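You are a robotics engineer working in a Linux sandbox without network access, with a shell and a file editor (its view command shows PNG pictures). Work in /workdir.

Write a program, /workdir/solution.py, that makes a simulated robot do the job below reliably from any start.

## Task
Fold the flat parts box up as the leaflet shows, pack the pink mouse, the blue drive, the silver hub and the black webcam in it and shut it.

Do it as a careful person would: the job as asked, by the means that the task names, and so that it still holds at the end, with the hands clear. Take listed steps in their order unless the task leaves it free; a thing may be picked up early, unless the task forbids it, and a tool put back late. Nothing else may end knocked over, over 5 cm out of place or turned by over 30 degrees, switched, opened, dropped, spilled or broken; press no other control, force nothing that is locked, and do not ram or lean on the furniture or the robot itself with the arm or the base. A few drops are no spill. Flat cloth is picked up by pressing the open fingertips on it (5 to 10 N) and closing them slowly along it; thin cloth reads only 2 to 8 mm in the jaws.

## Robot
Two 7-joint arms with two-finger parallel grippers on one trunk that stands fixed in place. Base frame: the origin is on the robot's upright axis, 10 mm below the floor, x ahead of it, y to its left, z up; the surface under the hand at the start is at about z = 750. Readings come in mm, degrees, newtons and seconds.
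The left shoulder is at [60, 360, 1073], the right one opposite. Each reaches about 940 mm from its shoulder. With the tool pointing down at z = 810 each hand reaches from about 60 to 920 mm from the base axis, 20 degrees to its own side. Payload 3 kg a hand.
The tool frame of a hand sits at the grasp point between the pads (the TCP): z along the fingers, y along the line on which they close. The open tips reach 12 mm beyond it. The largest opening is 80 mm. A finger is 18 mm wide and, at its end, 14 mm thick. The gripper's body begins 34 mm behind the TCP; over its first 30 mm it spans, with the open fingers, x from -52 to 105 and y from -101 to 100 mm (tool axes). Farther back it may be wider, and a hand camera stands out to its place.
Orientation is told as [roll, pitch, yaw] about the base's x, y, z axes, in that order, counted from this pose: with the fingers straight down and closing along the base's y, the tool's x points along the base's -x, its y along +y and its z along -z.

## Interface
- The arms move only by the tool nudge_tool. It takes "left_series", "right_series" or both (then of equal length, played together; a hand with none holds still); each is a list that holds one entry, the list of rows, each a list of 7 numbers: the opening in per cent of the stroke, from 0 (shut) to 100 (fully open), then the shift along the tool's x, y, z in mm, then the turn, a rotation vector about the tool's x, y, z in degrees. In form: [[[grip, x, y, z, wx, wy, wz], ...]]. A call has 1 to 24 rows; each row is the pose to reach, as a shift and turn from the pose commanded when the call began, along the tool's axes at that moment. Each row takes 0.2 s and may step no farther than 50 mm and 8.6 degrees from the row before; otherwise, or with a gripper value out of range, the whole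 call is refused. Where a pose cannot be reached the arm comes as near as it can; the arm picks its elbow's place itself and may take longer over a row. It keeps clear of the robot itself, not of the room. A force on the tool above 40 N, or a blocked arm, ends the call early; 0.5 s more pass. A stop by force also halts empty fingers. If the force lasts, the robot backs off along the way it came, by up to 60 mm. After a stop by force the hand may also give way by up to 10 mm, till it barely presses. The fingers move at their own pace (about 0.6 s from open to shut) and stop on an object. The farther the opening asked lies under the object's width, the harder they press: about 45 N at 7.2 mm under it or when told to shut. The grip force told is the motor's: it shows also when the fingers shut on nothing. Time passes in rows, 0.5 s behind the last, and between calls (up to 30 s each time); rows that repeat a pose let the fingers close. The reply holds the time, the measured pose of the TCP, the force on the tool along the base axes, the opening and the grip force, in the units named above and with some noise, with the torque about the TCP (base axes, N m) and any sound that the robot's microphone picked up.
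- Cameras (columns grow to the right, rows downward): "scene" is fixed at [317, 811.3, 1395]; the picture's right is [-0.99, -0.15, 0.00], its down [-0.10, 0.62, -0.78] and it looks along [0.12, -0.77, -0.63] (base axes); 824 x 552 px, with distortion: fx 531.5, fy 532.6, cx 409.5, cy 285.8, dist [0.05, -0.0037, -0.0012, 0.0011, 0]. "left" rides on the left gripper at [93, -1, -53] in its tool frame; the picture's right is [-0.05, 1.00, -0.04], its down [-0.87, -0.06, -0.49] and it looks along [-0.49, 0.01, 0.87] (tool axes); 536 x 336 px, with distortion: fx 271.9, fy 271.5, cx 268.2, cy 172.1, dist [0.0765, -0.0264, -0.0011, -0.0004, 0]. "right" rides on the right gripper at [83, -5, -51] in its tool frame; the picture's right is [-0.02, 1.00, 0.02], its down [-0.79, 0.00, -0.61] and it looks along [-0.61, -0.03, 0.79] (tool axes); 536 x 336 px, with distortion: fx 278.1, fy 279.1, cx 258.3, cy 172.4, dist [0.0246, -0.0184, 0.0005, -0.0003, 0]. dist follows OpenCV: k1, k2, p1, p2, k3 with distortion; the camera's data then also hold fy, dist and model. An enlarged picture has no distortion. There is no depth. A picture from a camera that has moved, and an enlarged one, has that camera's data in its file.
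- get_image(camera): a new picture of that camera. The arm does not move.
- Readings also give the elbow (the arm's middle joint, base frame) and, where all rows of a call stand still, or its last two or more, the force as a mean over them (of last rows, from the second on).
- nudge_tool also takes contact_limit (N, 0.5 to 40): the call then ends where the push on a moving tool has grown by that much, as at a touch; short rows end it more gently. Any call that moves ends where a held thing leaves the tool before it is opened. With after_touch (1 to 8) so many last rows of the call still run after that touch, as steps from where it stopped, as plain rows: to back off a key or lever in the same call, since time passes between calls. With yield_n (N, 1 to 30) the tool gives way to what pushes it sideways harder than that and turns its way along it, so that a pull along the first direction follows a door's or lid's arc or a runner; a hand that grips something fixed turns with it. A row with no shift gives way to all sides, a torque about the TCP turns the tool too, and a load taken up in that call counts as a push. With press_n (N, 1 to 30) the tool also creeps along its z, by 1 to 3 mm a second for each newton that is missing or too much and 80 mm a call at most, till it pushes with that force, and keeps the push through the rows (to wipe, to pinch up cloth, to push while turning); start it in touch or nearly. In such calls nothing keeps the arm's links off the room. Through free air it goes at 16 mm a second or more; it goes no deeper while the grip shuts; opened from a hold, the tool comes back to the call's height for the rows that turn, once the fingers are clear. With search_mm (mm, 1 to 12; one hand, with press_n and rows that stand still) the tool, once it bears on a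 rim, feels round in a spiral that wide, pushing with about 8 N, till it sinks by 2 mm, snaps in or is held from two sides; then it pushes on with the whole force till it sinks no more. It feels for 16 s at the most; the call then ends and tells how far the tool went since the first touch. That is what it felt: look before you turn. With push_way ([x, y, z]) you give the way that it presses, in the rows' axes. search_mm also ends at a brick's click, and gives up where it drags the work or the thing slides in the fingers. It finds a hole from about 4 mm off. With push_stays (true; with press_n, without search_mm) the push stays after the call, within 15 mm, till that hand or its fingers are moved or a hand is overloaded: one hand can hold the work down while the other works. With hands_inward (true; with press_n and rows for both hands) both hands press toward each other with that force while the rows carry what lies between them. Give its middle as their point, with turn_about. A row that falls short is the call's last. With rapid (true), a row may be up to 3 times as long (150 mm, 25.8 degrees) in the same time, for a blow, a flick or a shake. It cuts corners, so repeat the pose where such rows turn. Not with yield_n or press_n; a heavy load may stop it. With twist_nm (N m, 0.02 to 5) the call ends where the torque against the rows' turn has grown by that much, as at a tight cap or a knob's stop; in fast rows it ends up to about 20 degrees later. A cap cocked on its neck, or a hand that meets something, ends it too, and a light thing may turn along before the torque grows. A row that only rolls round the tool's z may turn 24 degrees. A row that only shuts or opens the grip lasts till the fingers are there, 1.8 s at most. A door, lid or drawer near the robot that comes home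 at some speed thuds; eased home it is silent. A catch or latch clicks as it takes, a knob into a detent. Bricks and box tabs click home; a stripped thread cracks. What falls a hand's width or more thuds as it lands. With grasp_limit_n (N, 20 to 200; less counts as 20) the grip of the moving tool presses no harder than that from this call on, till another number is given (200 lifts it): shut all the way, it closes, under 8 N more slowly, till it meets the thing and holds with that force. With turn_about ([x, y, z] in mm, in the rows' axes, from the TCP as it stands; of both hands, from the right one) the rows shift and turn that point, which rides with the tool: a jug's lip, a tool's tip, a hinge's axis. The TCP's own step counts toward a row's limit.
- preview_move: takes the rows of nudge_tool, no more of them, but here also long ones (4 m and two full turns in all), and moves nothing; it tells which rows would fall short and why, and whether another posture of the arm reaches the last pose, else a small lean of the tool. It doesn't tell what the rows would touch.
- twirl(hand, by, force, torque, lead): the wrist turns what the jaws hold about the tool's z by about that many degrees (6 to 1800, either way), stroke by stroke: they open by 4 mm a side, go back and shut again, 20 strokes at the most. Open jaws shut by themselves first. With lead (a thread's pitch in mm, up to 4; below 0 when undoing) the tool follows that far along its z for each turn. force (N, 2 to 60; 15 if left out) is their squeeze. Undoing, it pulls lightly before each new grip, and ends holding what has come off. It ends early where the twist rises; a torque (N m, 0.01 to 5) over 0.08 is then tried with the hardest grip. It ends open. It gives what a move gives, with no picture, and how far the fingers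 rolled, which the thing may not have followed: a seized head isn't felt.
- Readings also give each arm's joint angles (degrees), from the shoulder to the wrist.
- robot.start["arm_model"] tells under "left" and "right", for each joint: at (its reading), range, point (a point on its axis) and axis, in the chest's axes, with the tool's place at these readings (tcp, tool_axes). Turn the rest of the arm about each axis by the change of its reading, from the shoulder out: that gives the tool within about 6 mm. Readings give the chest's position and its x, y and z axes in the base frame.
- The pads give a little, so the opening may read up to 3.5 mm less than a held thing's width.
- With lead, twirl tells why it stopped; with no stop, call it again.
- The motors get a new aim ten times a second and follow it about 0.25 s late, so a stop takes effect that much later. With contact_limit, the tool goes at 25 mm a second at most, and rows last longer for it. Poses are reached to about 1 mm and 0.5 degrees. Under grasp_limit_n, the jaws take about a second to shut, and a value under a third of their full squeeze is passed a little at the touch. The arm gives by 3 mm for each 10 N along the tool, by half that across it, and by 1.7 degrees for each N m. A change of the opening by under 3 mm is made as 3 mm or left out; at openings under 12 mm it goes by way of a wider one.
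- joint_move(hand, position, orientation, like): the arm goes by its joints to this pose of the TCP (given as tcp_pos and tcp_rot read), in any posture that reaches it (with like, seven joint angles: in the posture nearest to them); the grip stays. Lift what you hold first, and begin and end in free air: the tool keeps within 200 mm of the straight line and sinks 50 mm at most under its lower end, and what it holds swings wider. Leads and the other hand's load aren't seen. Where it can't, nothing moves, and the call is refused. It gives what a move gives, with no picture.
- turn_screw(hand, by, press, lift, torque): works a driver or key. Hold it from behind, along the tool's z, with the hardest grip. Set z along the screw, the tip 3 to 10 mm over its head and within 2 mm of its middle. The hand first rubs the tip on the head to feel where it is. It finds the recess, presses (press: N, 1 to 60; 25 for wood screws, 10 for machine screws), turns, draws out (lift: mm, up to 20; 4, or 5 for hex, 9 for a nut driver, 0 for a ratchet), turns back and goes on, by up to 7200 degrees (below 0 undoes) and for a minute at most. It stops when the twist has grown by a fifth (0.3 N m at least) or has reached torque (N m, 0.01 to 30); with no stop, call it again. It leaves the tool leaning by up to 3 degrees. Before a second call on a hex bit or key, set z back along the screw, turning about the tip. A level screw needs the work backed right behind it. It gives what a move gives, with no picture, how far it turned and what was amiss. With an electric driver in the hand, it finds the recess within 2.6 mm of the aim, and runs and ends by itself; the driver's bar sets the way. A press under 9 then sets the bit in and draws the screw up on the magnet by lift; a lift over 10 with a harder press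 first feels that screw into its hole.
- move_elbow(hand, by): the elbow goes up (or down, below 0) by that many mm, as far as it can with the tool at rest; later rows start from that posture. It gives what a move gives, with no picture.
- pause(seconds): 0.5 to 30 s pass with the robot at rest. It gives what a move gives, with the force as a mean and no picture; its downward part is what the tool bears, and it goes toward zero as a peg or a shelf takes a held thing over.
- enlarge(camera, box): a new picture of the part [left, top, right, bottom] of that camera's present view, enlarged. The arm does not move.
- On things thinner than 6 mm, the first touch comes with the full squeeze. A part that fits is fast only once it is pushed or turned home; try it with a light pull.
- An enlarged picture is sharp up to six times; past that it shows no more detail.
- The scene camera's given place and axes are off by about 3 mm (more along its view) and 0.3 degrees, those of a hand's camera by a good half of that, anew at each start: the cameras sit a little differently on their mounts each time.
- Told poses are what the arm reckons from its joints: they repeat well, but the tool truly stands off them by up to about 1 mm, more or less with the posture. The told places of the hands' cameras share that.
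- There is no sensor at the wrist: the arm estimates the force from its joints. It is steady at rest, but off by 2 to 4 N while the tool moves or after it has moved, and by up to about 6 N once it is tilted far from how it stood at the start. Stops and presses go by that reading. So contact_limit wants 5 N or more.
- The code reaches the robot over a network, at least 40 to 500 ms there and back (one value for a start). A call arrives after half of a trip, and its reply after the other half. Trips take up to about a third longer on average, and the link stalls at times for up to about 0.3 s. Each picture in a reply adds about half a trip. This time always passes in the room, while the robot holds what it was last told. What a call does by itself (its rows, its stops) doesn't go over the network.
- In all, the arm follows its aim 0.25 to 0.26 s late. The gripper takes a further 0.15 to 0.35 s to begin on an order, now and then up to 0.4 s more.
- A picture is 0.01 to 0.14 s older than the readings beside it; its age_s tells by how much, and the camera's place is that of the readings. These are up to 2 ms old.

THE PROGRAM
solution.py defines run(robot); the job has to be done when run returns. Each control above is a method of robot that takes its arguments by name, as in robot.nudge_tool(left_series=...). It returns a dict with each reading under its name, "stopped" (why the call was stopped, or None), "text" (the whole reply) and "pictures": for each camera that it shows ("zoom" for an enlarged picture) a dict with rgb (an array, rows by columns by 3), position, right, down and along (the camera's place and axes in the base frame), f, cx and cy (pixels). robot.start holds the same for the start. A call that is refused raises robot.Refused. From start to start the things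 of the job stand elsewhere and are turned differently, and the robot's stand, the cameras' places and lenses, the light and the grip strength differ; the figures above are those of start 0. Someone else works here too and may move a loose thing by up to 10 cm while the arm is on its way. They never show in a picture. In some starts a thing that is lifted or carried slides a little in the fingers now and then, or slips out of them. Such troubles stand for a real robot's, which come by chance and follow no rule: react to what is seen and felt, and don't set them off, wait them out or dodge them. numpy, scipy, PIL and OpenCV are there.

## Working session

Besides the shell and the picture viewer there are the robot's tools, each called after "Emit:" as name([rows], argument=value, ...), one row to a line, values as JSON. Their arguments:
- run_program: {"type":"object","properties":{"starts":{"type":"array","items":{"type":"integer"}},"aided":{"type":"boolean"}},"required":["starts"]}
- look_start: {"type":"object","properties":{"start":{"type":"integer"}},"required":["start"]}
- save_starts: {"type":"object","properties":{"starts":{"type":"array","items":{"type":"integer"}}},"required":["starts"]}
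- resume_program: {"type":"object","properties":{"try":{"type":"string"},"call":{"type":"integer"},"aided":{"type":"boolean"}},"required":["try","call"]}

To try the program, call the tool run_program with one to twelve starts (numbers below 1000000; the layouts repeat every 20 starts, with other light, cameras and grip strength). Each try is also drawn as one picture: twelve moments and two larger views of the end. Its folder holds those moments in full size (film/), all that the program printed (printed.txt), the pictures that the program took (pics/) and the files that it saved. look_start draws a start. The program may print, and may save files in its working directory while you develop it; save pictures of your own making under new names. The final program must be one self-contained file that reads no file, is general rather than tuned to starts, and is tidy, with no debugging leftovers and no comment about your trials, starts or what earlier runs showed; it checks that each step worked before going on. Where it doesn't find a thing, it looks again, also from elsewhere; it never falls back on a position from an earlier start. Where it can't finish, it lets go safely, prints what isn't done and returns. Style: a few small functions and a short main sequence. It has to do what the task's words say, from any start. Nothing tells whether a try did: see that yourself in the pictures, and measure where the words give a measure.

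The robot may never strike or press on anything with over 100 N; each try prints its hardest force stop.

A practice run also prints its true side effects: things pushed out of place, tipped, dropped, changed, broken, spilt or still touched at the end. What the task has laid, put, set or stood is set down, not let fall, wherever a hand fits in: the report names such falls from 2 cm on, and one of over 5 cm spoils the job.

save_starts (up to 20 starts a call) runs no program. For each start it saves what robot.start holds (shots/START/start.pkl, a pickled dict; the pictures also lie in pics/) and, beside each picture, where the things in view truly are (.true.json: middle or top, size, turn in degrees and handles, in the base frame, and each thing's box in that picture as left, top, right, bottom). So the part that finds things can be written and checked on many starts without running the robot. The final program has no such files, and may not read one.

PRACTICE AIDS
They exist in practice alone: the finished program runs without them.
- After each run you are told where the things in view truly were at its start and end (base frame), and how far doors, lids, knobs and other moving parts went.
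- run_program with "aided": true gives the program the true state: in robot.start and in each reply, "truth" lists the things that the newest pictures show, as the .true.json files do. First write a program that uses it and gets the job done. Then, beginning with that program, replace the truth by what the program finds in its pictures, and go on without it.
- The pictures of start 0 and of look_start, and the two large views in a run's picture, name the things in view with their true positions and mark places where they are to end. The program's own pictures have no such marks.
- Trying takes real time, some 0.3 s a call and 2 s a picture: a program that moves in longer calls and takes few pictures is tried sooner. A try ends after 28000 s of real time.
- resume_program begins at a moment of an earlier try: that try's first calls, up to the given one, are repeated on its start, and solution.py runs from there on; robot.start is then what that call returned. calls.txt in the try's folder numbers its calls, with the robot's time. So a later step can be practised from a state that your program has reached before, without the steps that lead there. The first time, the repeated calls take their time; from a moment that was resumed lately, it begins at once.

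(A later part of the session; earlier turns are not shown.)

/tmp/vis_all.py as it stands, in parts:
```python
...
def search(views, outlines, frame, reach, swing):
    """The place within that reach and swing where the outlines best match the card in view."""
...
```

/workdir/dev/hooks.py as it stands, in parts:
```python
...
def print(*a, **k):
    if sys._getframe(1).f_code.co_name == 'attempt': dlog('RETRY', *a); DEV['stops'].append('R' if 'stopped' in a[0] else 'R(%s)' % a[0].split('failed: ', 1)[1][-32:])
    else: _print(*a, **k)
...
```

```bash
cd /workdir && dev/lg 110 47 520 545 'views_over\|reach\|descend'
```

```text
#520 stand_by r 112,-743,280 ln0 F-1,2,1 g31.4:0N box-1,+2,+0.5 bw=8
   way 0 of 2
#523 views_ove l 101,215,110 ln0 F-0,1,0 g72.2:0N box-1,+2,+0.5
#524 LOOK True {'rw': -2} 
#529 roll_edge l 98,215,2 ln2 F1,-1,0 g65.1:0N TILT8
#530 roll_edge l 98,215,1 ln2 F-9,-3,24 g64.8:0N TILT8
#531 roll_edge l 99,216,1 ln2 F-6,-2,25 g64.4:7N TILT8
#532 roll_edge l 101,215,1 ln2 F3,-1,21 g61.8:10N TILT8
#533 roll_edge l 101,216,1 ln2 F2,-1,24 g61.8:10N TILT8
#534 roll_edge l 102,216,3 ln2 F5,-1,20 g61.4:19N TILT8 rw=7
#535 roll_edge l 101,216,6 ln6 F4,-2,26 g61.0:17N TILT8 rw=15
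#536 roll_edge l 100,216,10 ln12 F5,-2,24 g59.9:20N TILT8 rw=25
#537 roll_edge l 98,216,13 ln17 F6,-0,26 g58.1:18N TILT8 rw=36
#538 roll_edge l 97,216,15 ln20 F3,0,29 g55.9:18N TILT8 rw=43
#539 lift_off l 100,216,17 ln19 F-0,-0,14 g68.1:0N box-2,-0,+0.6 TILT9 rw=18
#540 lift_off l 98,215,26 ln20 F-1,-2,-2 g68.8:0N box-3,-2,+0.6 TILT6
#541 lift_off l 102,214,36 ln20 F-2,-1,-2 g79.9:0N box-3,-2,+0.6 TILT2
#542 rise l 102,215,109 ln20 F-1,-2,-1 g79.9:0N box-3,-2,+0.6
   way 0 of 2
#545 views_ove l 102,215,110 ln0 F0,0,0 g71.0:0N box-3,-2,+0.6
```

```bash
cd /workdir && cat > dev/pass1.py <<'E'
import glob, re, sys
for path in sorted(glob.glob('runs/%s/log.txt' % sys.argv[1])):
    step = ''; seq = []; look = ''
    for l in open(path):
        if l.startswith('====='): step = l.split()[-1]
        if ' LOOK ' in l: look = l
        m = re.match(r'#(\d+) roll_edge l (\S+) ln(\d+) F(\S+) g([\d.]+):(\d+)N(.*)', l)
        if m: seq.append(m)
        elif l.startswith('#') and seq:
            if seq[0][3] == '2' and float(seq[0][2].split(',')[2]) < 3.6 and len(seq) > 6 and int(seq[-1][3]) < 23:
                ang = [re.search(r' %s=(-?\d+)' % step, s[7]) for s in seq]; top = max([int(a[1]) for a in ang if a] + [0])
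                box = re.search(r'box(\S+)', seq[0][7])
                print(path.split('/')[1][:11].replace('start', ''), step, seq[0][1], 'top', top, box[1] if box else '-', 'Fz0', seq[0][4].split(',')[2], ' '.join('%s:%s' % (s[5], s[6]) for s in seq[1:]))
            seq = []
E
python3 dev/pass1.py '110_*'
```

```text
110_41 rs 48 top 36 -3,+2,+0.1 Fz0 1 72.9:0 72.7:8 72.0:13 72.0:13 71.7:13 71.3:11 69.0:16 67.8:12 65.2:12
110_41 rw 480 top 41 -2,+0,+0.4 Fz0 0 65.4:1 64.4:8 63.6:14 63.6:14 63.3:14 61.5:15 60.5:13 57.3:14 56.1:11
110_41 lw 565 top 39 +2,+0,+0.4 Fz0 -0 65.9:0 65.8:10 65.8:10 63.6:13 63.0:12 62.2:10 60.3:11 59.1:8
110_41 f 650 top 31 -1,-3,+0.1 Fz0 3 66.8:2 66.6:10 66.6:10 59.9:9 59.5:8 58.7:6 57.4:2 53.8:0
110_41 f 671 top 51 -1,-3,+0.1 Fz0 1 65.9:0 65.9:8 64.5:12 64.5:12 60.2:8 59.5:7 58.0:11 55.2:11 53.5:7
110_43 rs 39 top 36 -3,+2,-0.9 Fz0 5 73.0:0 72.6:6 72.2:11 72.2:11 71.9:11 71.5:10 70.0:13 68.6:10 66.9:15
110_43 rw 509 top 42 -3,+0,-0.2 Fz0 3 65.3:1 65.1:7 64.7:13 64.7:14 64.5:13 63.8:12 62.0:13 60.5:10 57.6:12
110_43 lw 593 top 42 - Fz0 0 64.9:0 64.9:7 64.7:13 64.7:13 64.2:13 63.8:12 62.7:20 60.9:10 58.7:14
110_43 f 675 top 41 -2,-3,+0.1 Fz0 1 65.1:0 64.9:7 64.2:11 64.2:11 64.0:10 62.7:20 61.6:11 59.4:15 58.3:11
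110_44 rs 49 top 13 -3,-1,+0.2 Fz0 3 72.8:0 72.0:5 72.0:10 72.0:10 71.8:10 71.2:9 64.0:0 62.5:0 58.0:0
110_44 rs 72 top 38 -2,-1,-0.5 Fz0 2 73.0:0 72.0:4 71.8:10 71.8:10 71.8:9 70.8:18 69.8:11 68.2:8 65.8:10
110_45 rs 38 top 37 -2,+0,-0.3 Fz0 0 73.0:0 71.1:4 69.5:10 69.5:11 69.2:22 68.4:20 67.6:21 65.7:19 64.2:18
110_45 rw 470 top 43 -3,-1,+0.0 Fz0 2 65.0:0 63.8:8 61.9:12 61.9:12 61.6:19 60.8:18 60.0:19 58.1:18 53.2:17
110_45 lw 553 top 40 +4,-1,+0.1 Fz0 1 65.0:0 64.6:12 64.6:12 63.8:21 63.5:19 62.3:20 60.4:18 58.9:18
110_45 f 634 top 41 -0,-3,+0.4 Fz0 2 65.0:0 64.2:9 63.8:9 62.3:17 61.6:19 60.8:15 58.5:19 57.4:14
110_47 rs 38 top 36 -4,+1,+0.2 Fz0 0 72.9:0 71.8:7 70.7:14 70.7:13 69.9:18 69.6:17 68.5:14 66.6:18 65.9:14
110_47 rw 529 top 43 - Fz0 0 64.8:0 64.4:7 61.8:10 61.8:10 61.4:19 61.0:17 59.9:20 58.1:18 55.9:18
110_47 lw 613 top 41 +2,-0,-0.4 Fz0 -1 64.8:0 64.8:10 64.8:10 64.4:17 63.6:16 62.5:20 61.0:15 59.2:19
110_47 f 693 top 42 +0,-4,+0.3 Fz0 -0 64.8:0 64.4:8 64.4:8 63.6:13 62.9:18 62.2:15 59.9:17 58.5:17
110_48 rs 48 top 5 -4,+1,+0.3 Fz0 0 72.5:0 71.0:4 70.5:10 70.5:10 64.4:4 62.3:0 61.8:0 60.9:0 60.6:0
110_48 rs 71 top 35 -3,+2,-0.3 Fz0 1 72.5:0 70.8:5 69.9:8 69.9:8 69.6:16 69.0:14 65.5:13 64.4:11 63.5:8
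110_48 rs 93 top 26 -3,+1,+0.0 Fz0 1 72.5:0 71.0:5 70.2:8 63.2:9 63.2:8 60.3:8 59.2:13 54.2:0
110_48 rs 111 top 38 -3,+2,+0.0 Fz0 1 72.2:0 71.3:5 70.5:10 70.5:10 62.6:6 63.8:0 62.3:4 60.9:10 60.0:7
110_48 rw 565 top 7 -3,-0,+0.5 Fz0 4 65.0:0 63.8:5 63.2:11 63.2:11 56.8:4 54.8:0 54.2:0 53.4:0 53.1:0
110_48 rw 587 top 7 -1,+1,+0.2 Fz0 3 64.4:0 64.4:8 62.6:10 62.6:10 56.8:3 54.5:0 54.5:0 50.8:0 50.5:0
110_48 rw 610 top 7 -1,+2,+0.5 Fz0 3 65.5:0 64.4:7 62.9:13 62.9:12 57.4:6 54.8:0 53.9:0 53.1:0 52.8:0
110_48 rw 633 top 7 -1,+2,+0.9 Fz0 3 65.0:0 64.7:7 62.6:12 62.6:12 57.1:6 54.2:0 53.4:0 52.8:0 52.5:0
110_48 rw 656 top 14 -1,+1,+1.0 Fz0 3 66.1:0 64.7:7 62.9:13 62.9:13 58.3:8 58.0:6 54.2:0 50.5:0 50.8:0
110_48 rw 679 top 6 -1,+2,+0.3 Fz0 3 65.0:1 64.1:6 63.2:13 63.2:13 57.4:6 54.5:0 53.6:0 53.1:0 52.5:0
110_48 rw 702 top 14 -1,+2,+0.6 Fz0 3 64.7:0 64.4:8 64.4:7 63.8:14 63.2:13 55.1:1 53.9:0 50.8:0
110_48 rw 724 top 4 -2,+1,+0.9 Fz0 2 64.7:0 64.7:8 62.9:12 62.9:12 56.8:2 55.1:0 54.5:0 51.6:0 51.0:0
110_48 rw 747 top 16 -2,+1,+0.2 Fz0 4 65.0:0 64.7:8 63.2:10 63.2:10 57.4:4 57.1:4 54.5:0 53.6:0 47.8:0
110_48 rw 770 top 14 -0,+2,+0.5 Fz0 3 66.1:0 65.0:8 63.5:13 63.5:13 55.1:5 54.5:4 53.6:0 53.1:0 52.5:0
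110_48 rw 793 top 45 -1,+3,+0.3 Fz0 2 65.0:0 64.7:8 62.3:8 62.1:16 62.1:16 61.8:16 61.2:14 57.7:13 56.0:9 54.5:12
110_50 rs 38 top 36 -3,+1,-0.5 Fz0 3 73.0:0 71.4:5 69.4:10 69.4:10 68.8:20 68.2:18 67.2:18 65.9:14 64.6:17
110_51 rs 39 top 38 -2,+1,-0.2 Fz0 1 72.9:0 72.0:9 72.0:9 71.2:20 70.6:18 69.8:20 67.8:18 65.8:16
110_51 rw 472 top 43 -2,+1,+0.4 Fz0 1 64.0:1 63.4:11 63.4:11 62.8:21 62.2:18 61.3:19 58.2:18 56.4:16
110_51 lw 555 top 43 +1,-1,-1.3 Fz0 2 64.5:0 64.3:12 64.2:12 63.8:21 63.1:20 62.1:21 60.1:18 58.5:17
110_51 f 637 top 42 +0,-2,+0.4 Fz0 2 65.0:0 64.6:12 64.5:12 63.9:21 63.3:19 62.2:19 60.3:18 58.6:18
110_54 rs 38 top 36 -4,+2,+0.2 Fz0 1 72.6:0 71.0:6 70.1:12 70.1:12 69.1:17 68.5:15 67.8:12 65.9:14 65.0:12
110_54 rw 511 top 43 - Fz0 1 65.0:1 64.3:8 62.7:13 62.7:12 62.1:18 61.4:16 60.5:12 58.2:17 57.0:12
110_54 lw 594 top 40 +2,+1,-0.3 Fz0 1 65.6:0 65.0:9 65.0:10 63.4:15 62.7:13 61.8:17 60.2:12 58.2:18
110_54 f 672 top 42 +0,-3,-0.1 Fz0 0 65.0:0 64.3:8 64.3:8 63.7:16 63.4:18 62.1:18 59.8:19 58.2:17
110_56 rs 36 top 36 -3,+1,-0.6 Fz0 5 72.9:0 70.8:4 69.7:12 69.7:13 68.7:19 68.2:17 67.3:18 65.7:18 64.7:14
```

```bash
cd /workdir && cat > dev/pass2.py <<'E'
import glob, re, sys
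for path in sorted(glob.glob('runs/%s/log.txt' % sys.argv[1])):
    step = ''; seq = []; look = ''
    for l in open(path):
        if l.startswith('====='): step = l.split()[-1]
        m = re.match(r'#(\d+) (roll_edge|bend_over) l (\S+) ln(\d+) F(\S+) g([\d.]+):(\d+)N(.*)', l)
        if m: seq.append(m)
        elif l.startswith('#') and seq:
            if re.fullmatch(sys.argv[2], step) and (int(seq[-1][4]) >= 23 or len(sys.argv) > 3):
                def a(s):
                    x = re.search(r' %s=(-?\d+)' % step, s[8]); return '(%s)' % x[1] if x else ''
                out = []
                for k, s in enumerate(seq[2:], 2): out.append(('| ' if s[2] != seq[k - 1][2] else '') + '%.0f:%s%s' % (float(s[6]), s[7], a(s)))
                print(path.split('/')[1][:11].replace('start', ''), step, seq[0][1], re.search(r': (-?\d+)}', look)[1], ' '.join(out))
            seq = []
        if ' LOOK ' in l: look = l
E
python3 dev/pass2.py '110_*' rs
```

```text
110_41 rs 70 12 78:0 75:2 74:10 74:11 69:5(23) 68:1(31) 66:6(40) 63:6(50) 60:3(61)
110_41 rs 93 28 78:2 75:4 75:5 74:6(35) 71:8(46) 65:9(59) 59:3(72) 52:1(86) | 47:3(93) 45:4(98) 41:4(103) 39:4(108) 34:2(113) 33:2(117) 28:1(125) 25:0(133)
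110_43 rs 75 12 77:1 76:5 76:5 74:9(23) 72:10(32) 70:4(42) 66:4(52) 62:2(64)
110_43 rs 97 31 78:2 77:7 77:8 73:6(41) 70:4(52) 64:6(65) 58:1(78) 55:0(84) | 50:0(91) 46:0(95) 43:0(100) 40:0(104) 36:0(109) 33:0(114) 32:0 29:1(123) 26:2(131)
110_44 rs 94 13 78:0 74:0 74:5 74:5 72:10(24) 71:7(33) 68:6(43) 64:6(54) 60:4(65)
110_44 rs 117 30 78:1 76:5 77:6 74:6(41) 70:4(53) 64:6(67) 58:0(79) 52:1(89) | 47:0(96) 42:0(101) 39:0(105) 36:0(110) 33:0(115) 32:0 29:2(124) 25:1(132)
110_45 rs 60 11 78:0 74:3 73:10 73:10 71:17(24) 70:7(32) 67:12(42) 64:8(54) 60:5(65)
110_45 rs 83 29 77:2 73:0(33) 70:0(35) 67:0(37) 68:2 61:1(52) 58:0(64) 53:0(77) 49:0(90) 44:0(98) | 40:0(105) 36:0(109) 33:0(113) 30:0(118) 27:0(125) 24:0(133)
110_47 rs 60 11 78:1 74:1 74:8 74:9 72:17(22) 71:12(30) 69:13(41) 66:9(51) 61:6(63)
110_47 rs 83 30 77:2 76:8 76:8 72:14(42) 68:10(54) 64:6(65) 57:4(79) 60:0(75) | 46:0(41) 42:0 38:0(40) 38:0 33:0 32:0 27:0 23:0
110_47 rs 120 39 79:0 74:3 75:4(38) 68:0(51) 64:0(62) 57:0(76) 50:0(91) | 46:0(97) 42:0(102) 41:0 37:0(109) 34:0(114) 31:0(118) 28:1(126)
110_48 rs 134 13 78:0 74:0 74:7 74:7 72:14(23) 71:10(32) 63:0(16) 59:0 58:0
110_48 rs 158 14 78:2 75:3 75:5 74:7(25) 72:12(34) 68:9(44) 64:8(56) 60:4(67)
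110_48 rs 180 33 77:2 76:8(34) 77:8(33) 74:11(42) 66:0 64:6(50) 56:5(67) 52:1(76) | 46:0(84) 43:0(88) 40:0(92) 36:0(96) 33:0(101) 30:0(106) 27:0(111)
110_50 rs 60 12 78:1 74:1 74:9 74:10 72:17(22) 71:11(31) 68:10(41) 65:9(52) 60:9(64)
110_50 rs 83 31 77:0 76:7 76:8 73:10(40) 70:10(51) 64:10(66) 56:5(80) 53:1(86) | 48:7(94) 45:4(100) 42:3(104) 37:3(110) 35:3(113) 32:3(117) 28:0(105) 25:0(110)
110_51 rs 60 12 78:3 74:1 70:0 70:10 70:11 68:17(24) 67:12(32) 65:12(42) 61:13(53) 57:5(63)
110_51 rs 85 28 78:2 76:9 76:10 73:12(36) 70:12(47) 66:7(59) 60:4(72) 52:0(86) | 48:0(91) 43:0(97) 40:0(101) 37:0(106) 33:0(110) 30:0(115) 27:0(120) 24:0(128)
110_54 rs 60 10 78:1 74:1 73:8 73:8 72:14(22) 71:9(30) 68:11(41) 65:10(52) 60:7(64)
110_54 rs 83 30 77:1 73:0 73:9 73:9 69:14(43) 65:12(54) 61:6(65) 54:5(79) 50:4(86) | 45:6(95) 41:4(100) 38:4(105) 35:3(110) 32:2(114) 28:0(99) 25:0
110_56 rs 58 11 78:1 74:0 72:8 73:9 72:18(22) 70:12(30) 68:12(40) 64:7(51) 61:5(61)
110_56 rs 81 30 77:0 74:0 71:0 68:3 69:3 62:6(39) 60:7(48) 56:6(59) 51:8(71) 48:9(78) | 42:7(86) 38:6(91) 35:5(95) 32:4(99) 29:4(103) 26:2(108)
```

```bash
cd /workdir && for s in 56 44 54; do grep -A3 'crease_panel rs' runs/110_start$s/summary.txt | cut -c1-400; done; dev/lg 110 56 100 150 'reach\|stand_by'
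```

```text
@26 crease_panel rs rs=58 e3:0,2:13,1:29,23rs+70:58 
@109 place_box t e27rs+71 
@122 lift_left_si e2rs+58,2!rs+61,2rs+55,2,2,2,1 R(right side is not in the fingers) R(right side is not in the fingers) R(the left side springs back) R(the left side springs back) FAIL the left side springs back
@39 crease_panel rs rs=72 e1:0,2:0,1:15,2:31,1:72 
@145 place_box t e2 
@158 lift_left_si ls=45 e2,0,1,1,0,2,1,1 R(the left side springs back) R(the left side springs back) R(the left side springs back) 
@270 flatten_side ls lbe=-32 lfe=-31 ls=92 e2,3,3 R(no hand finds room) 
@28 crease_panel rs rs=61 e2:0,3:13,2:30,22rs+38:61 
@111 place_box t e23rs+41 
@124 lift_left_si ls=44 e1,4,1,1,1 R(the left side springs back) #163 take_hold the held thing left the tool R 
@194 flatten_side ls lbe=-30 lfe=-29 ls=91 e4,1 
#100 lift_off l 87,-1,20 ln25 F-3,2,13 g55.0:0N box-35,+1,-1.8 rs=58
#101 lift_off l 93,-2,23 ln25 F-3,4,13 g70.6:0N box-36,+1,-1.8
#102 lift_off l 98,-2,24 ln25 F-2,2,12 g78.3:0N box-35,-0,-1.8
#103 lift_off l 100,-0,35 ln26 F-0,1,-1 g78.7:0N box-34,+1,-1.8
#104 lift_off l 99,-0,41 ln26 F1,-0,-2 g78.7:0N box-34,+1,-1.8
#105 rise l 99,-0,110 ln26 F2,1,-1 g78.7:0N box-34,+1,-1.8
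   way 0 of 6
#108 views_ove l 111,0,110 ln0 F2,2,2 g78.7:0N box-34,+1,-1.8
#109 LOOK True {'rs': 129} box-23,+1,+0.2
===== place_box t
   way 0 of 4
#112 views_ove l 101,45,110 ln0 F1,1,2 g50.5:0N box-23,+1,+0.2
#113 LOOK True {} box-26,+2,+0.2
#114 descend l 101,45,110 ln0 F2,2,1 g34.4:0N box-26,+2,+0.2
#115 descend l 101,45,110 ln0 F2,2,1 g34.4:0N box-26,+2,+0.2
#116 descend l 101,45,51 ln0 F1,2,3 g34.4:0N box-26,+2,+0.2
#117 descend l 101,45,26 ln0 F0,1,2 g34.4:0N box-26,+2,+0.2
#118 take_hold l 101,45,27 ln0 F0,1,2 g10.4:6N box-21,+2,+0.2 rs=57
#119 take_hold l 101,44,30 ln1 F-2,3,10 g6.9:27N box-17,+3,-0.8 rs=66
#120 place_box l 92,-10,34 ln0 F4,5,17 g2.2:44N box-19,+6,-30.8 rs=88
#121 let_go l 103,46,34 ln0 F-0,4,-0 g32.1:0N box-4,+1,+1.2 rs=63
#122 rise l 101,45,102 ln0 F0,3,0 g32.1:0N box-5,+1,+0.2 rs=58
===== lift_left_si
#123 rise l 101,45,110 ln0 F-0,2,-2 g32.1:0N box-5,+1,+0.2
   way 0 of 6
#126 views_ove l 101,55,110 ln0 F0,3,2 g0.0:33N box-5,+1,+0.2
#127 LOOK True {} box-2,-0,-0.3
#128 descend l 102,54,110 ln10 F1,2,0 g35.0:0N box-2,-0,-0.3
#129 descend l 102,54,110 ln10 F1,2,0 g35.0:0N box-2,-0,-0.3
#130 descend l 101,55,51 ln10 F-1,2,3 g35.0:0N box-2,-0,-0.3
#131 descend l 102,55,26 ln10 F1,2,5 g35.1:0N box-17,-2,+0.7 rs=30
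#132 take_hold l 102,55,26 ln10 F0,1,4 g8.3:0N box-29,-4,+1.7
#133 take_hold l 101,55,27 ln10 F-0,0,2 g0.0:32N box-34,-4,+1.7
RETRY lift left side failed: the right side is not in the fingers
#134 let_go l 101,55,26 ln10 F0,1,1 g32.1:0N box-23,-2,+0.7 rs=45
#135 rise l 102,55,110 ln10 F2,3,-0 g32.1:0N box-23,-2,+0.7
   way 0 of 6
#138 views_ove l 102,55,110 ln0 F-0,2,1 g0.0:34N box-23,-2,+0.7
#139 LOOK False {} box-2,-1,+0.3
   way 0 of 6
#142 views_ove l 101,55,110 ln0 F1,1,1 g0.0:34N box-2,-1,+0.3
#143 LOOK True {} box-2,-1,+0.2
#144 descend l 102,55,110 ln10 F-1,3,1 g35.0:0N box-2,-1,+0.2
#145 descend l 102,55,110 ln10 F-0,3,1 g35.0:0N box-2,-1,+0.2
#146 descend l 101,54,51 ln10 F-0,2,3 g35.0:0N box-2,-1,+0.2
#147 descend l 102,55,26 ln10 F-2,1,5 g35.0:0N box-10,-1,+0.2 rs=30
#148 take_hold l 101,55,26 ln10 F-1,1,5 g9.9:0N box-22,-2,+0.2
#149 take_hold l 101,55,26 ln10 F-0,0,5 g0.0:34N box-28,-3,+0.2
RETRY lift left side failed: the right side is not in the fingers
#150 let_go l 101,55,27 ln10 F-1,0,4 g31.9:0N box-14,-1,-0.8
```

```bash
cd /workdir && dev/lg 110 56 77 100; dev/lg 110 54 95 104; cat dev/evlook.py dev/vis.py
```

```text
#77 descend l 105,-0,110 ln3 F3,3,1 g79.5:0N 
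#78 descend l 104,-0,110 ln3 F2,3,2 g79.5:0N 
#79 descend l 105,-1,37 ln3 F0,2,1 g79.5:0N 
#80 descend l 105,0,12 ln3 F1,2,1 g79.5:0N 
#81 roll_edge l 104,0,5 ln3 F-1,2,5 g79.7:0N 
#82 roll_edge l 104,0,5 ln2 F-2,5,13 g79.7:1N 
#83 roll_edge l 104,-1,5 ln3 F0,3,13 g76.9:0N 
#84 roll_edge l 104,-1,5 ln3 F4,2,12 g73.8:0N box-2,-1,+0.2
#85 roll_edge l 103,-1,5 ln3 F6,2,12 g70.8:0N box-5,-1,+0.2
#86 roll_edge l 102,-1,5 ln3 F7,2,12 g68.5:3N box-6,-1,+0.2
#87 roll_edge l 102,-2,4 ln2 F5,6,24 g68.7:3N box-7,-1,+0.2
#88 roll_edge l 101,-2,8 ln8 F4,4,23 g62.4:6N box-9,-1,-0.8 rs=39
#89 roll_edge l 99,-2,11 ln13 F6,5,26 g60.1:7N box-9,-2,-0.8 rs=48
#90 roll_edge l 96,-3,14 ln18 F10,3,25 g56.3:6N box-9,-2,-0.8 rs=59
#91 roll_edge l 92,-3,18 ln24 F10,4,30 g51.1:8N box-9,-2,-0.8 rs=71
#92 roll_edge l 89,-3,19 ln26 F7,2,30 g47.7:9N box-10,-2,-0.8 rs=78
#93 bend_over l 86,-4,21 ln27 F6,-0,24 g41.7:7N box-10,-3,-0.8 rs=86
#94 bend_over l 83,-4,22 ln27 F4,0,18 g37.9:6N box-10,-3,+0.2 rs=91
#95 bend_over l 81,-3,23 ln27 F3,0,17 g35.1:5N box-10,-3,+0.2 rs=95
#96 bend_over l 79,-4,23 ln27 F3,2,18 g32.1:4N box-10,-3,+0.2 rs=99
#97 bend_over l 78,-4,23 ln26 F3,1,18 g28.8:4N box-10,-3,+0.2 rs=103
#98 bend_over l 75,-4,23 ln26 F2,1,16 g25.5:2N box-10,-3,+0.2 rs=108
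#99 lift_off l 81,-1,19 ln26 F-0,1,-0 g39.2:0N box-32,+2,-1.8 rs=61
#100 lift_off l 87,-1,20 ln25 F-3,2,13 g55.0:0N box-35,+1,-1.8 rs=58
#95 bend_over l 85,-1,21 ln27 F1,-1,18 g41.3:4N rs=100
#96 bend_over l 83,-0,21 ln27 F0,-0,18 g38.4:4N box+1,+1,+0.5 rs=105
#97 bend_over l 81,-1,20 ln27 F-1,0,17 g35.2:3N box+1,+1,+0.5 rs=110
#98 bend_over l 79,-0,20 ln27 F-1,-1,15 g31.7:2N box+2,+0,-0.5 rs=114
#99 bend_over l 77,0,16 ln26 F1,-3,3 g28.5:0N box-16,+2,-0.5 rs=99
#100 bend_over l 76,0,14 ln26 F1,0,13 g25.0:0N box-19,+4,-1.5
#101 lift_off l 80,-0,16 ln26 F-1,-1,14 g38.4:0N box-21,+3,-1.5 rs=79
#102 lift_off l 86,0,20 ln26 F-5,-0,14 g54.4:0N box-22,+3,-1.5 rs=61
#103 lift_off l 94,0,23 ln25 F-4,-1,13 g70.7:0N box-22,+2,-1.5
#104 lift_off l 98,-0,24 ln25 F-4,-1,13 g78.4:0N box-22,+2,-1.5
exec(open('/workdir/dev/vis.py').read())
from collections import defaultdict
R=defaultdict(list); prev=None; t0=time.time(); n=0
for pat in sys.argv[1:]:
  for r,d in data(pat):
    if d['tag'][0]=='look' and prev and prev['n']==d['n']-2 and prev['tag']==d['tag']:
        _,v0=view_of(prev); cell,v=view_of(d); A=true_angles(); loose=d['tag'][2] or (); arm=v.arm
        f,a,s=match_box([v,v0],cell.box,cell.angles,loose); t=true_box(); n+=1
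        e=norm(t.to_base(arm.aim.p*(1,1,0))-f.to_base(arm.aim.p*(1,1,0)))
        bad=['%s%.0f%+.0f'%(short(k),A[k],a[k]-A[k]) for k in A if abs(a[k]-A[k])>(5 if k in loose else 9) and k in d['fresh'] and short(k) not in('wt','iw')]
        R['e'].append(e)
        if e>3.3 or bad or s<.8: print(r,d['n'],d['tag'][1][-8:],'e%.1f s%.2f'%(e,s),*bad,end=' | ')
    prev=d
print('\n',n,np.percentile(R['e'],[50,90,100]),(time.time()-t0)/n)
import pickle, glob, time, sys, json
src=''.join(open(f).read() for f in sorted(glob.glob('/workdir/src/*.py')))+open('/workdir/dev/hooks.py').read()
open('/tmp/vis_all.py','w').write(src); exec(compile(src,'/tmp/vis_all.py','exec'))
View.__init__=_view_init
class PicRobot:
    def __init__(s,start): s.start=start
    def get_image(s,camera): return {'pictures':{camera:s.pic}}
def start_of(n): return pickle.load(open(f'/workdir/shots/{n%20}/start.pkl','rb'))
_S0=start_of(0)
def view_of(d):
    """Cell and view of one saved picture."""
    cell=DEV['cell']=Cell(PicRobot(_S0)); cell.reply=d['reply']; restore(cell,d['state']); arm=getattr(cell,d['arm'])
    for a in cell.arms: a.sync()
    cell.robot.pic=pic=dict(d['pic'],rgb=cv2.imdecode(d['pic']['rgb'],1)); v=View(arm); v.rgb=cv2.undistort(pic['rgb'],v.K,np.float32(pic['dist'])); DEV['T']=d['T']
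    return cell,v
def data(pattern):
    for f in sorted(glob.glob(f'/workdir/runs/{pattern}/data.pkl')):
        for d in pickle.load(open(f,'rb'))[0]: yield f.split('/')[-2].replace('_start','/'),d
def show(items,cols=3,name='m',scale=1):
    ims=[]
    for v,pts,*txt in items:
        im=np.clip(v.rgb[...,::-1]*1.4,0,255).astype(np.uint8).copy(); im[v.seen==0]//=2
        for u in v.project(pts):
            if np.abs(u).max()<2000: cv2.circle(im,tuple(np.int32(np.round(u))),1,(0,0,255),-1)
        if txt: cv2.putText(im,txt[0],(4,22),0,.7,(255,0,0),2)
        ims.append(cv2.resize(im,None,fx=scale,fy=scale,interpolation=cv2.INTER_AREA))
    while len(ims)%cols: ims.append(ims[0]*0)
    cv2.imwrite(f'/workdir/pics/{name}.png',np.vstack([np.hstack(ims[i:i+cols]) for i in range(0,len(ims),cols)]))
```

```bash
cd /workdir && python3 dev/pass2.py '110_*' 'rw|lw' | grep '|' | cut -c1-260; dev/lg 110 48 835 860
```

```text
110_41 rw 525 32 68:2 67:7 67:8 64:9(43) 60:5(55) 52:0(73) 45:0(89) 39:0(103) | 33:0(111) 30:0(116) 27:0(125) 24:0(133) 21:1(140) 18:0(146) 14:0(153) 11:0(159) 12:0(157) 10:0(160) 6:25(165)
110_41 lw 609 33 68:2 67:8 68:9 60:0(36) 58:0(44) 54:6(58) 46:2(76) 38:0(94) | 33:0(103) 30:0(107) 29:0 25:0(115) 22:1(122) 19:0(131) 15:0(143) 12:0(150) 11:11(153) 10:15 10:15 10:15
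110_43 rw 554 40 67:4 67:4 64:11(49) 56:0(60) 52:4(71) 40:0(95) 39:0(98) | 38:0 33:0(108) 32:0 27:0(117) 24:0(124) 22:1(132) 19:0(140) 16:0(147) 12:0(154) 9:1(159) 8:13
110_43 lw 637 37 68:0 63:0(41) 60:0(44) 57:0(48) 56:0 50:0(63) 46:0(78) 41:0(95) 35:0(110) 29:0(126) | 25:0(135) 22:1(140) 19:0(146) 15:1(153) 12:0(159) 9:0(162) 6:0(166)
110_45 rw 515 43 66:6 66:7 60:11(52) 56:4(65) 49:1(81) 39:0(101) 39:0(103) | 33:0(112) 33:0 27:0(122) 24:0(130) 21:0(138) 18:0(146) 14:0(152) 11:0(158) 10:0(160) 5:32(164)
110_45 lw 597 34 67:0 64:0(39) 60:0(42) 57:0(46) 57:0 48:0(68) 45:0(82) 41:0(95) 33:0(116) 29:0(126) | 24:0(136) 21:0(142) 18:0(148) 15:0(154) 11:0(159) 9:0(163)
110_47 rw 574 39 66:2 65:7 65:8 60:12(51) 56:7(64) 48:3(80) 38:0(101) 37:0(103) | 33:0(110) 33:0 27:0(120) 24:0(128) 21:0(136) 18:0(144) 15:0(150) 12:0(157) 9:0(160) 7:7(162)
110_47 lw 656 36 67:3 63:0(41) 60:0(44) 57:0(48) 57:0 50:0(64) 47:0(77) 40:0(96) 35:0(110) 29:0(126) | 25:0(135) 22:0(142) 19:0(147) 16:1(152) 12:0(159) 9:0(163)
110_51 rw 516 39 66:1 62:1 60:5 61:7 56:12(53) 52:9(66) 45:4(81) 34:0(102) 33:0(105) | 30:0(111) 29:0 25:0(119) 22:0(128) 19:0(137) 15:0(145) 12:0(152) 10:6(156) 9:22
110_51 lw 599 40 64:0 61:0(44) 58:0(48) 58:0 57:0 49:0(69) 43:0(86) 38:0(101) 32:0(114) 32:0 | 28:0(125) 25:0(133) 22:0(140) 19:0(146) 16:0(152) 12:0(158) 8:0(163)
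110_54 rw 556 40 66:2 65:6 65:8 60:12(52) 54:5(64) 48:1(79) 40:0(96) 36:0(104) | 35:0 30:0(112) 28:0(117) 25:1(124) 22:0(132) 19:0(140) 15:0(148) 12:0(154) 9:0(159)
110_54 lw 635 40 65:0 61:0(44) 58:0(48) 55:0(52) 55:0 48:0(72) 43:0(87) 36:0(105) 28:0(130) 27:0 | 24:0(137) 21:0(143) 18:0(149) 15:0(155) 11:0(160) 8:0(164)
#835 descend l 92,215,111 ln5 F0,-1,1 g66.1:0N 
#836 descend l 92,215,110 ln5 F0,-1,1 g66.1:0N 
#837 descend l 93,215,38 ln5 F0,-1,1 g66.1:0N 
#838 descend l 92,215,14 ln5 F1,-1,0 g66.1:0N box-1,+1,+0.3 TILT8
#839 roll_edge l 93,215,7 ln5 F-0,-0,4 g66.1:1N box-1,+2,+0.3 TILT11
#840 roll_edge l 93,215,6 ln5 F-2,-1,13 g66.1:1N box-1,+2,+0.3 TILT11
#841 roll_edge l 92,215,6 ln4 F-1,-0,12 g63.5:2N box-0,+2,+0.3 TILT11
#842 roll_edge l 91,215,6 ln5 F-1,-1,10 g60.9:1N box+0,+2,+0.3 TILT11 rw=49
#843 roll_edge l 89,215,5 ln5 F-2,1,14 g57.4:1N box+1,+2,+0.3 TILT11 rw=53
#844 roll_edge l 89,215,6 ln5 F2,-1,10 g54.8:1N box+1,+2,+0.3 TILT11 rw=58
#845 roll_edge l 89,215,5 ln5 F-1,-0,24 g54.8:1N box+1,+2,+0.3 TILT11
#846 roll_edge l 84,215,7 ln10 F-3,1,20 g45.5:3N box+2,+2,+0.3 TILT11 rw=80
#847 roll_edge l 82,215,9 ln15 F-1,0,25 g41.8:0N box+2,+2,+0.3 TILT11 rw=94
#848 roll_edge l 78,215,11 ln20 F1,0,24 g33.1:2N box+3,+2,+0.3 TILT11 rw=114
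#849 roll_edge l 75,215,13 ln25 F0,-1,26 g29.0:0N box+3,+2,+0.3 TILT11 rw=125
   !! left hand out of reach, approached as far as the arm can: row 2 (row 2: joint 6 at its end (1 is at the should
RETRY pinch panel: right wing failed: the left arm does not reach
#850 let_go l 78,215,14 ln26 F7,-0,27 g34.8:0N box+2,+2,+0.3 TILT11 rw=112
#851 rise l 73,215,98 ln26 F1,-1,-0 g37.1:0N box-9,-2,+4.3 rw=66
#852 rise l 73,215,110 ln26 F1,-0,0 g37.1:0N box-9,-2,+4.3
#853 reach l 101,214,230 ln0 F1,-0,1 g37.1:0N box-9,-2,+4.3
   way 0 of 2
#855 views_ove l 101,215,110 ln0 F-0,-1,1 g72.2:0N box-9,-2,+4.3
#856 LOOK True {'rw': 69} 
#857 descend l 85,215,110 ln10 F-0,-0,0 g58.0:0N 
#858 descend l 85,215,110 ln10 F-0,-0,0 g58.0:0N 
#859 descend l 85,215,41 ln10 F0,-1,1 g58.0:0N 
#860 descend l 85,215,16 ln10 F1,1,0 g58.0:0N box-2,+0,+1.2 TILT8
```

```bash
cd /workdir && dev/lg 110 44 163 182 'stand_by\|rise\|way'; dev/lg 110 44 252 264 'stand_by\|rise\|way'; for s in 41 43 45 47 48 50 51; do sed -n '/===== lift_left/,/===== flatten/p' runs/110_start$s/log.txt | grep 'lift_left' | sed -n '2,3p' | cut -c1-110; done
```

```text
#163 descend l 102,55,110 ln10 F-1,1,3 g60.0:0N box+1,-1,-0.3
#164 descend l 102,55,110 ln10 F-1,1,3 g60.0:0N box+1,-1,-0.3
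#165 descend l 102,55,48 ln10 F-1,0,3 g60.0:0N box+1,-1,-0.3
#166 descend l 102,55,23 ln10 F-1,1,4 g60.0:0N box+1,-1,-0.3
#167 take_hold l 102,55,25 ln10 F-0,1,3 g9.5:0N box-10,-1,-0.3
#168 take_hold l 102,55,26 ln10 F-0,1,5 g3.0:8N box+1,-1,-0.3 rs=90
#169 lift_left l 101,63,44 ln25 F0,-1,1 g3.0:8N box-1,+6,-0.3 TILT8 bw=3 l=4 rs=88
#170 reach r -144,-49,110 ln39 F1,-1,0 g80.0:0N box-1,+6,+0.7 TILT8
#171 descend r -143,-49,110 ln39 F1,-2,1 g35.8:0N box-1,+6,+0.7 TILT8
#172 descend r -143,-49,110 ln39 F1,-2,1 g35.8:0N box-1,+6,+0.7 TILT8
#173 descend r -143,-50,72 ln39 F-1,-0,1 g35.8:0N box-1,+6,+0.7 TILT8
#174 descend r -144,-50,47 ln39 F1,-1,2 g35.8:0N box-1,+6,+0.7 TILT8
#175 lift_left r -122,-42,66 ln39 F-1,-2,1 g0.0:16N box-1,+6,+0.7 TILT8
#176 lift_left r -115,-41,72 ln29 F0,-2,1 g0.0:16N box-1,+6,+0.7 TILT7
#177 lift_left r -116,-41,72 ln29 F1,-2,1 g36.0:0N box+0,+6,+0.7 TILT7
#178 lift_left r -132,-41,142 ln29 F1,-1,-0 g36.0:0N box+0,+6,+0.7 TILT7
#180 lift_left l 102,55,26 ln10 F-1,1,4 g3.0:8N bw=-0 l=0
#181 let_go l 102,55,26 ln10 F-1,1,4 g32.0:0N rs=72
#252 take_hold l 102,55,28 ln10 F2,0,5 g3.0:20N rs=90
#253 lift_left l 101,64,45 ln25 F-0,1,3 g3.0:20N box+0,+3,+0.2 TILT15 bw=3 l=11
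#254 reach r -144,-49,110 ln39 F-0,-1,0 g36.0:0N box-0,+4,+0.2 TILT15
#255 descend r -143,-49,110 ln39 F0,-1,1 g36.0:0N box-0,+4,+0.2 TILT15
#256 descend r -143,-49,110 ln39 F0,-1,1 g36.0:0N box+0,+3,+0.2 TILT15
#257 descend r -143,-50,72 ln39 F1,1,1 g36.0:0N box+0,+3,+0.2 TILT15
#258 descend r -144,-50,46 ln39 F-1,-1,1 g36.0:0N box+0,+3,+0.2 TILT14
#259 lift_left r -125,-42,68 ln39 F-6,-3,2 g6.5:10N box+3,+6,+0.2 TILT12 ls=30 rs=94 rw=2
#260 lift_left r -116,-42,72 ln29 F-2,-4,1 g2.5:19N box+1,+6,+0.2 TILT12 ls=59 rs=92
#261 lift_left r -115,-41,72 ln29 F1,-1,1 g35.5:0N box+0,+5,+0.2 TILT11 ls=46 rs=90
#262 lift_left r -132,-42,142 ln29 F0,-2,0 g35.5:0N box+0,+5,+0.2 TILT11 l=7
#264 lift_left l 102,55,28 ln11 F-0,-0,5 g3.0:21N bw=0 l=-0
#145 lift_left l 102,63,45 ln25 F-1,-2,-1 g2.9:27N box-0,+5,-0.2 TILT15 bw=3 l=12
#151 lift_left r -123,-42,68 ln39 F-3,2,2 g2.7:27N box+1,+6,-0.2 TILT14 ls=47
#150 lift_left l 101,64,45 ln25 F-1,-1,-1 g2.9:23N box-0,+5,+0.4 TILT15 bw=3 l=11
#156 lift_left r -124,-43,68 ln39 F-2,-1,2 g2.6:23N box+2,+6,+0.4 TILT13 ls=46
#135 lift_left l 102,64,45 ln25 F0,2,1 g2.7:44N TILT15 bw=3 l=11
#141 lift_left r -124,-42,68 ln39 F-4,0,1 g6.1:9N box+3,+3,+0.6 TILT15 ls=34 rs=92
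#171 lift_left l 102,63,45 ln25 F-2,0,-0 g3.0:34N box-1,+3,-0.3 TILT15 bw=3 l=11
#177 lift_left r -123,-42,67 ln39 F-4,-0,1 g2.2:34N box+0,+3,+0.7 TILT14 ls=48
#232 lift_left l 101,64,45 ln25 F-1,-0,1 g2.9:28N box-1,+4,-0.3 TILT15 bw=3 l=11
#238 lift_left r -123,-42,67 ln39 F-2,-2,1 g2.9:14N box+0,+5,-0.3 TILT14 ls=47
#135 lift_left l 102,63,44 ln25 F2,1,-1 g2.9:16N box-0,+3,+0.2 TILT13 bw=3 l=10
#141 lift_left r -126,-42,68 ln39 F-7,-5,2 g7.4:6N box+5,+9,+0.2 TILT11 ls=24 rs=96
#137 lift_left l 102,64,45 ln25 F-0,-0,-2 g2.9:44N box+0,+3,+0.3 TILT15 bw=3 l=11
#143 lift_left r -123,-43,67 ln39 F-4,-1,2 g2.2:44N box+2,+4,+0.3 TILT14 ls=48
```

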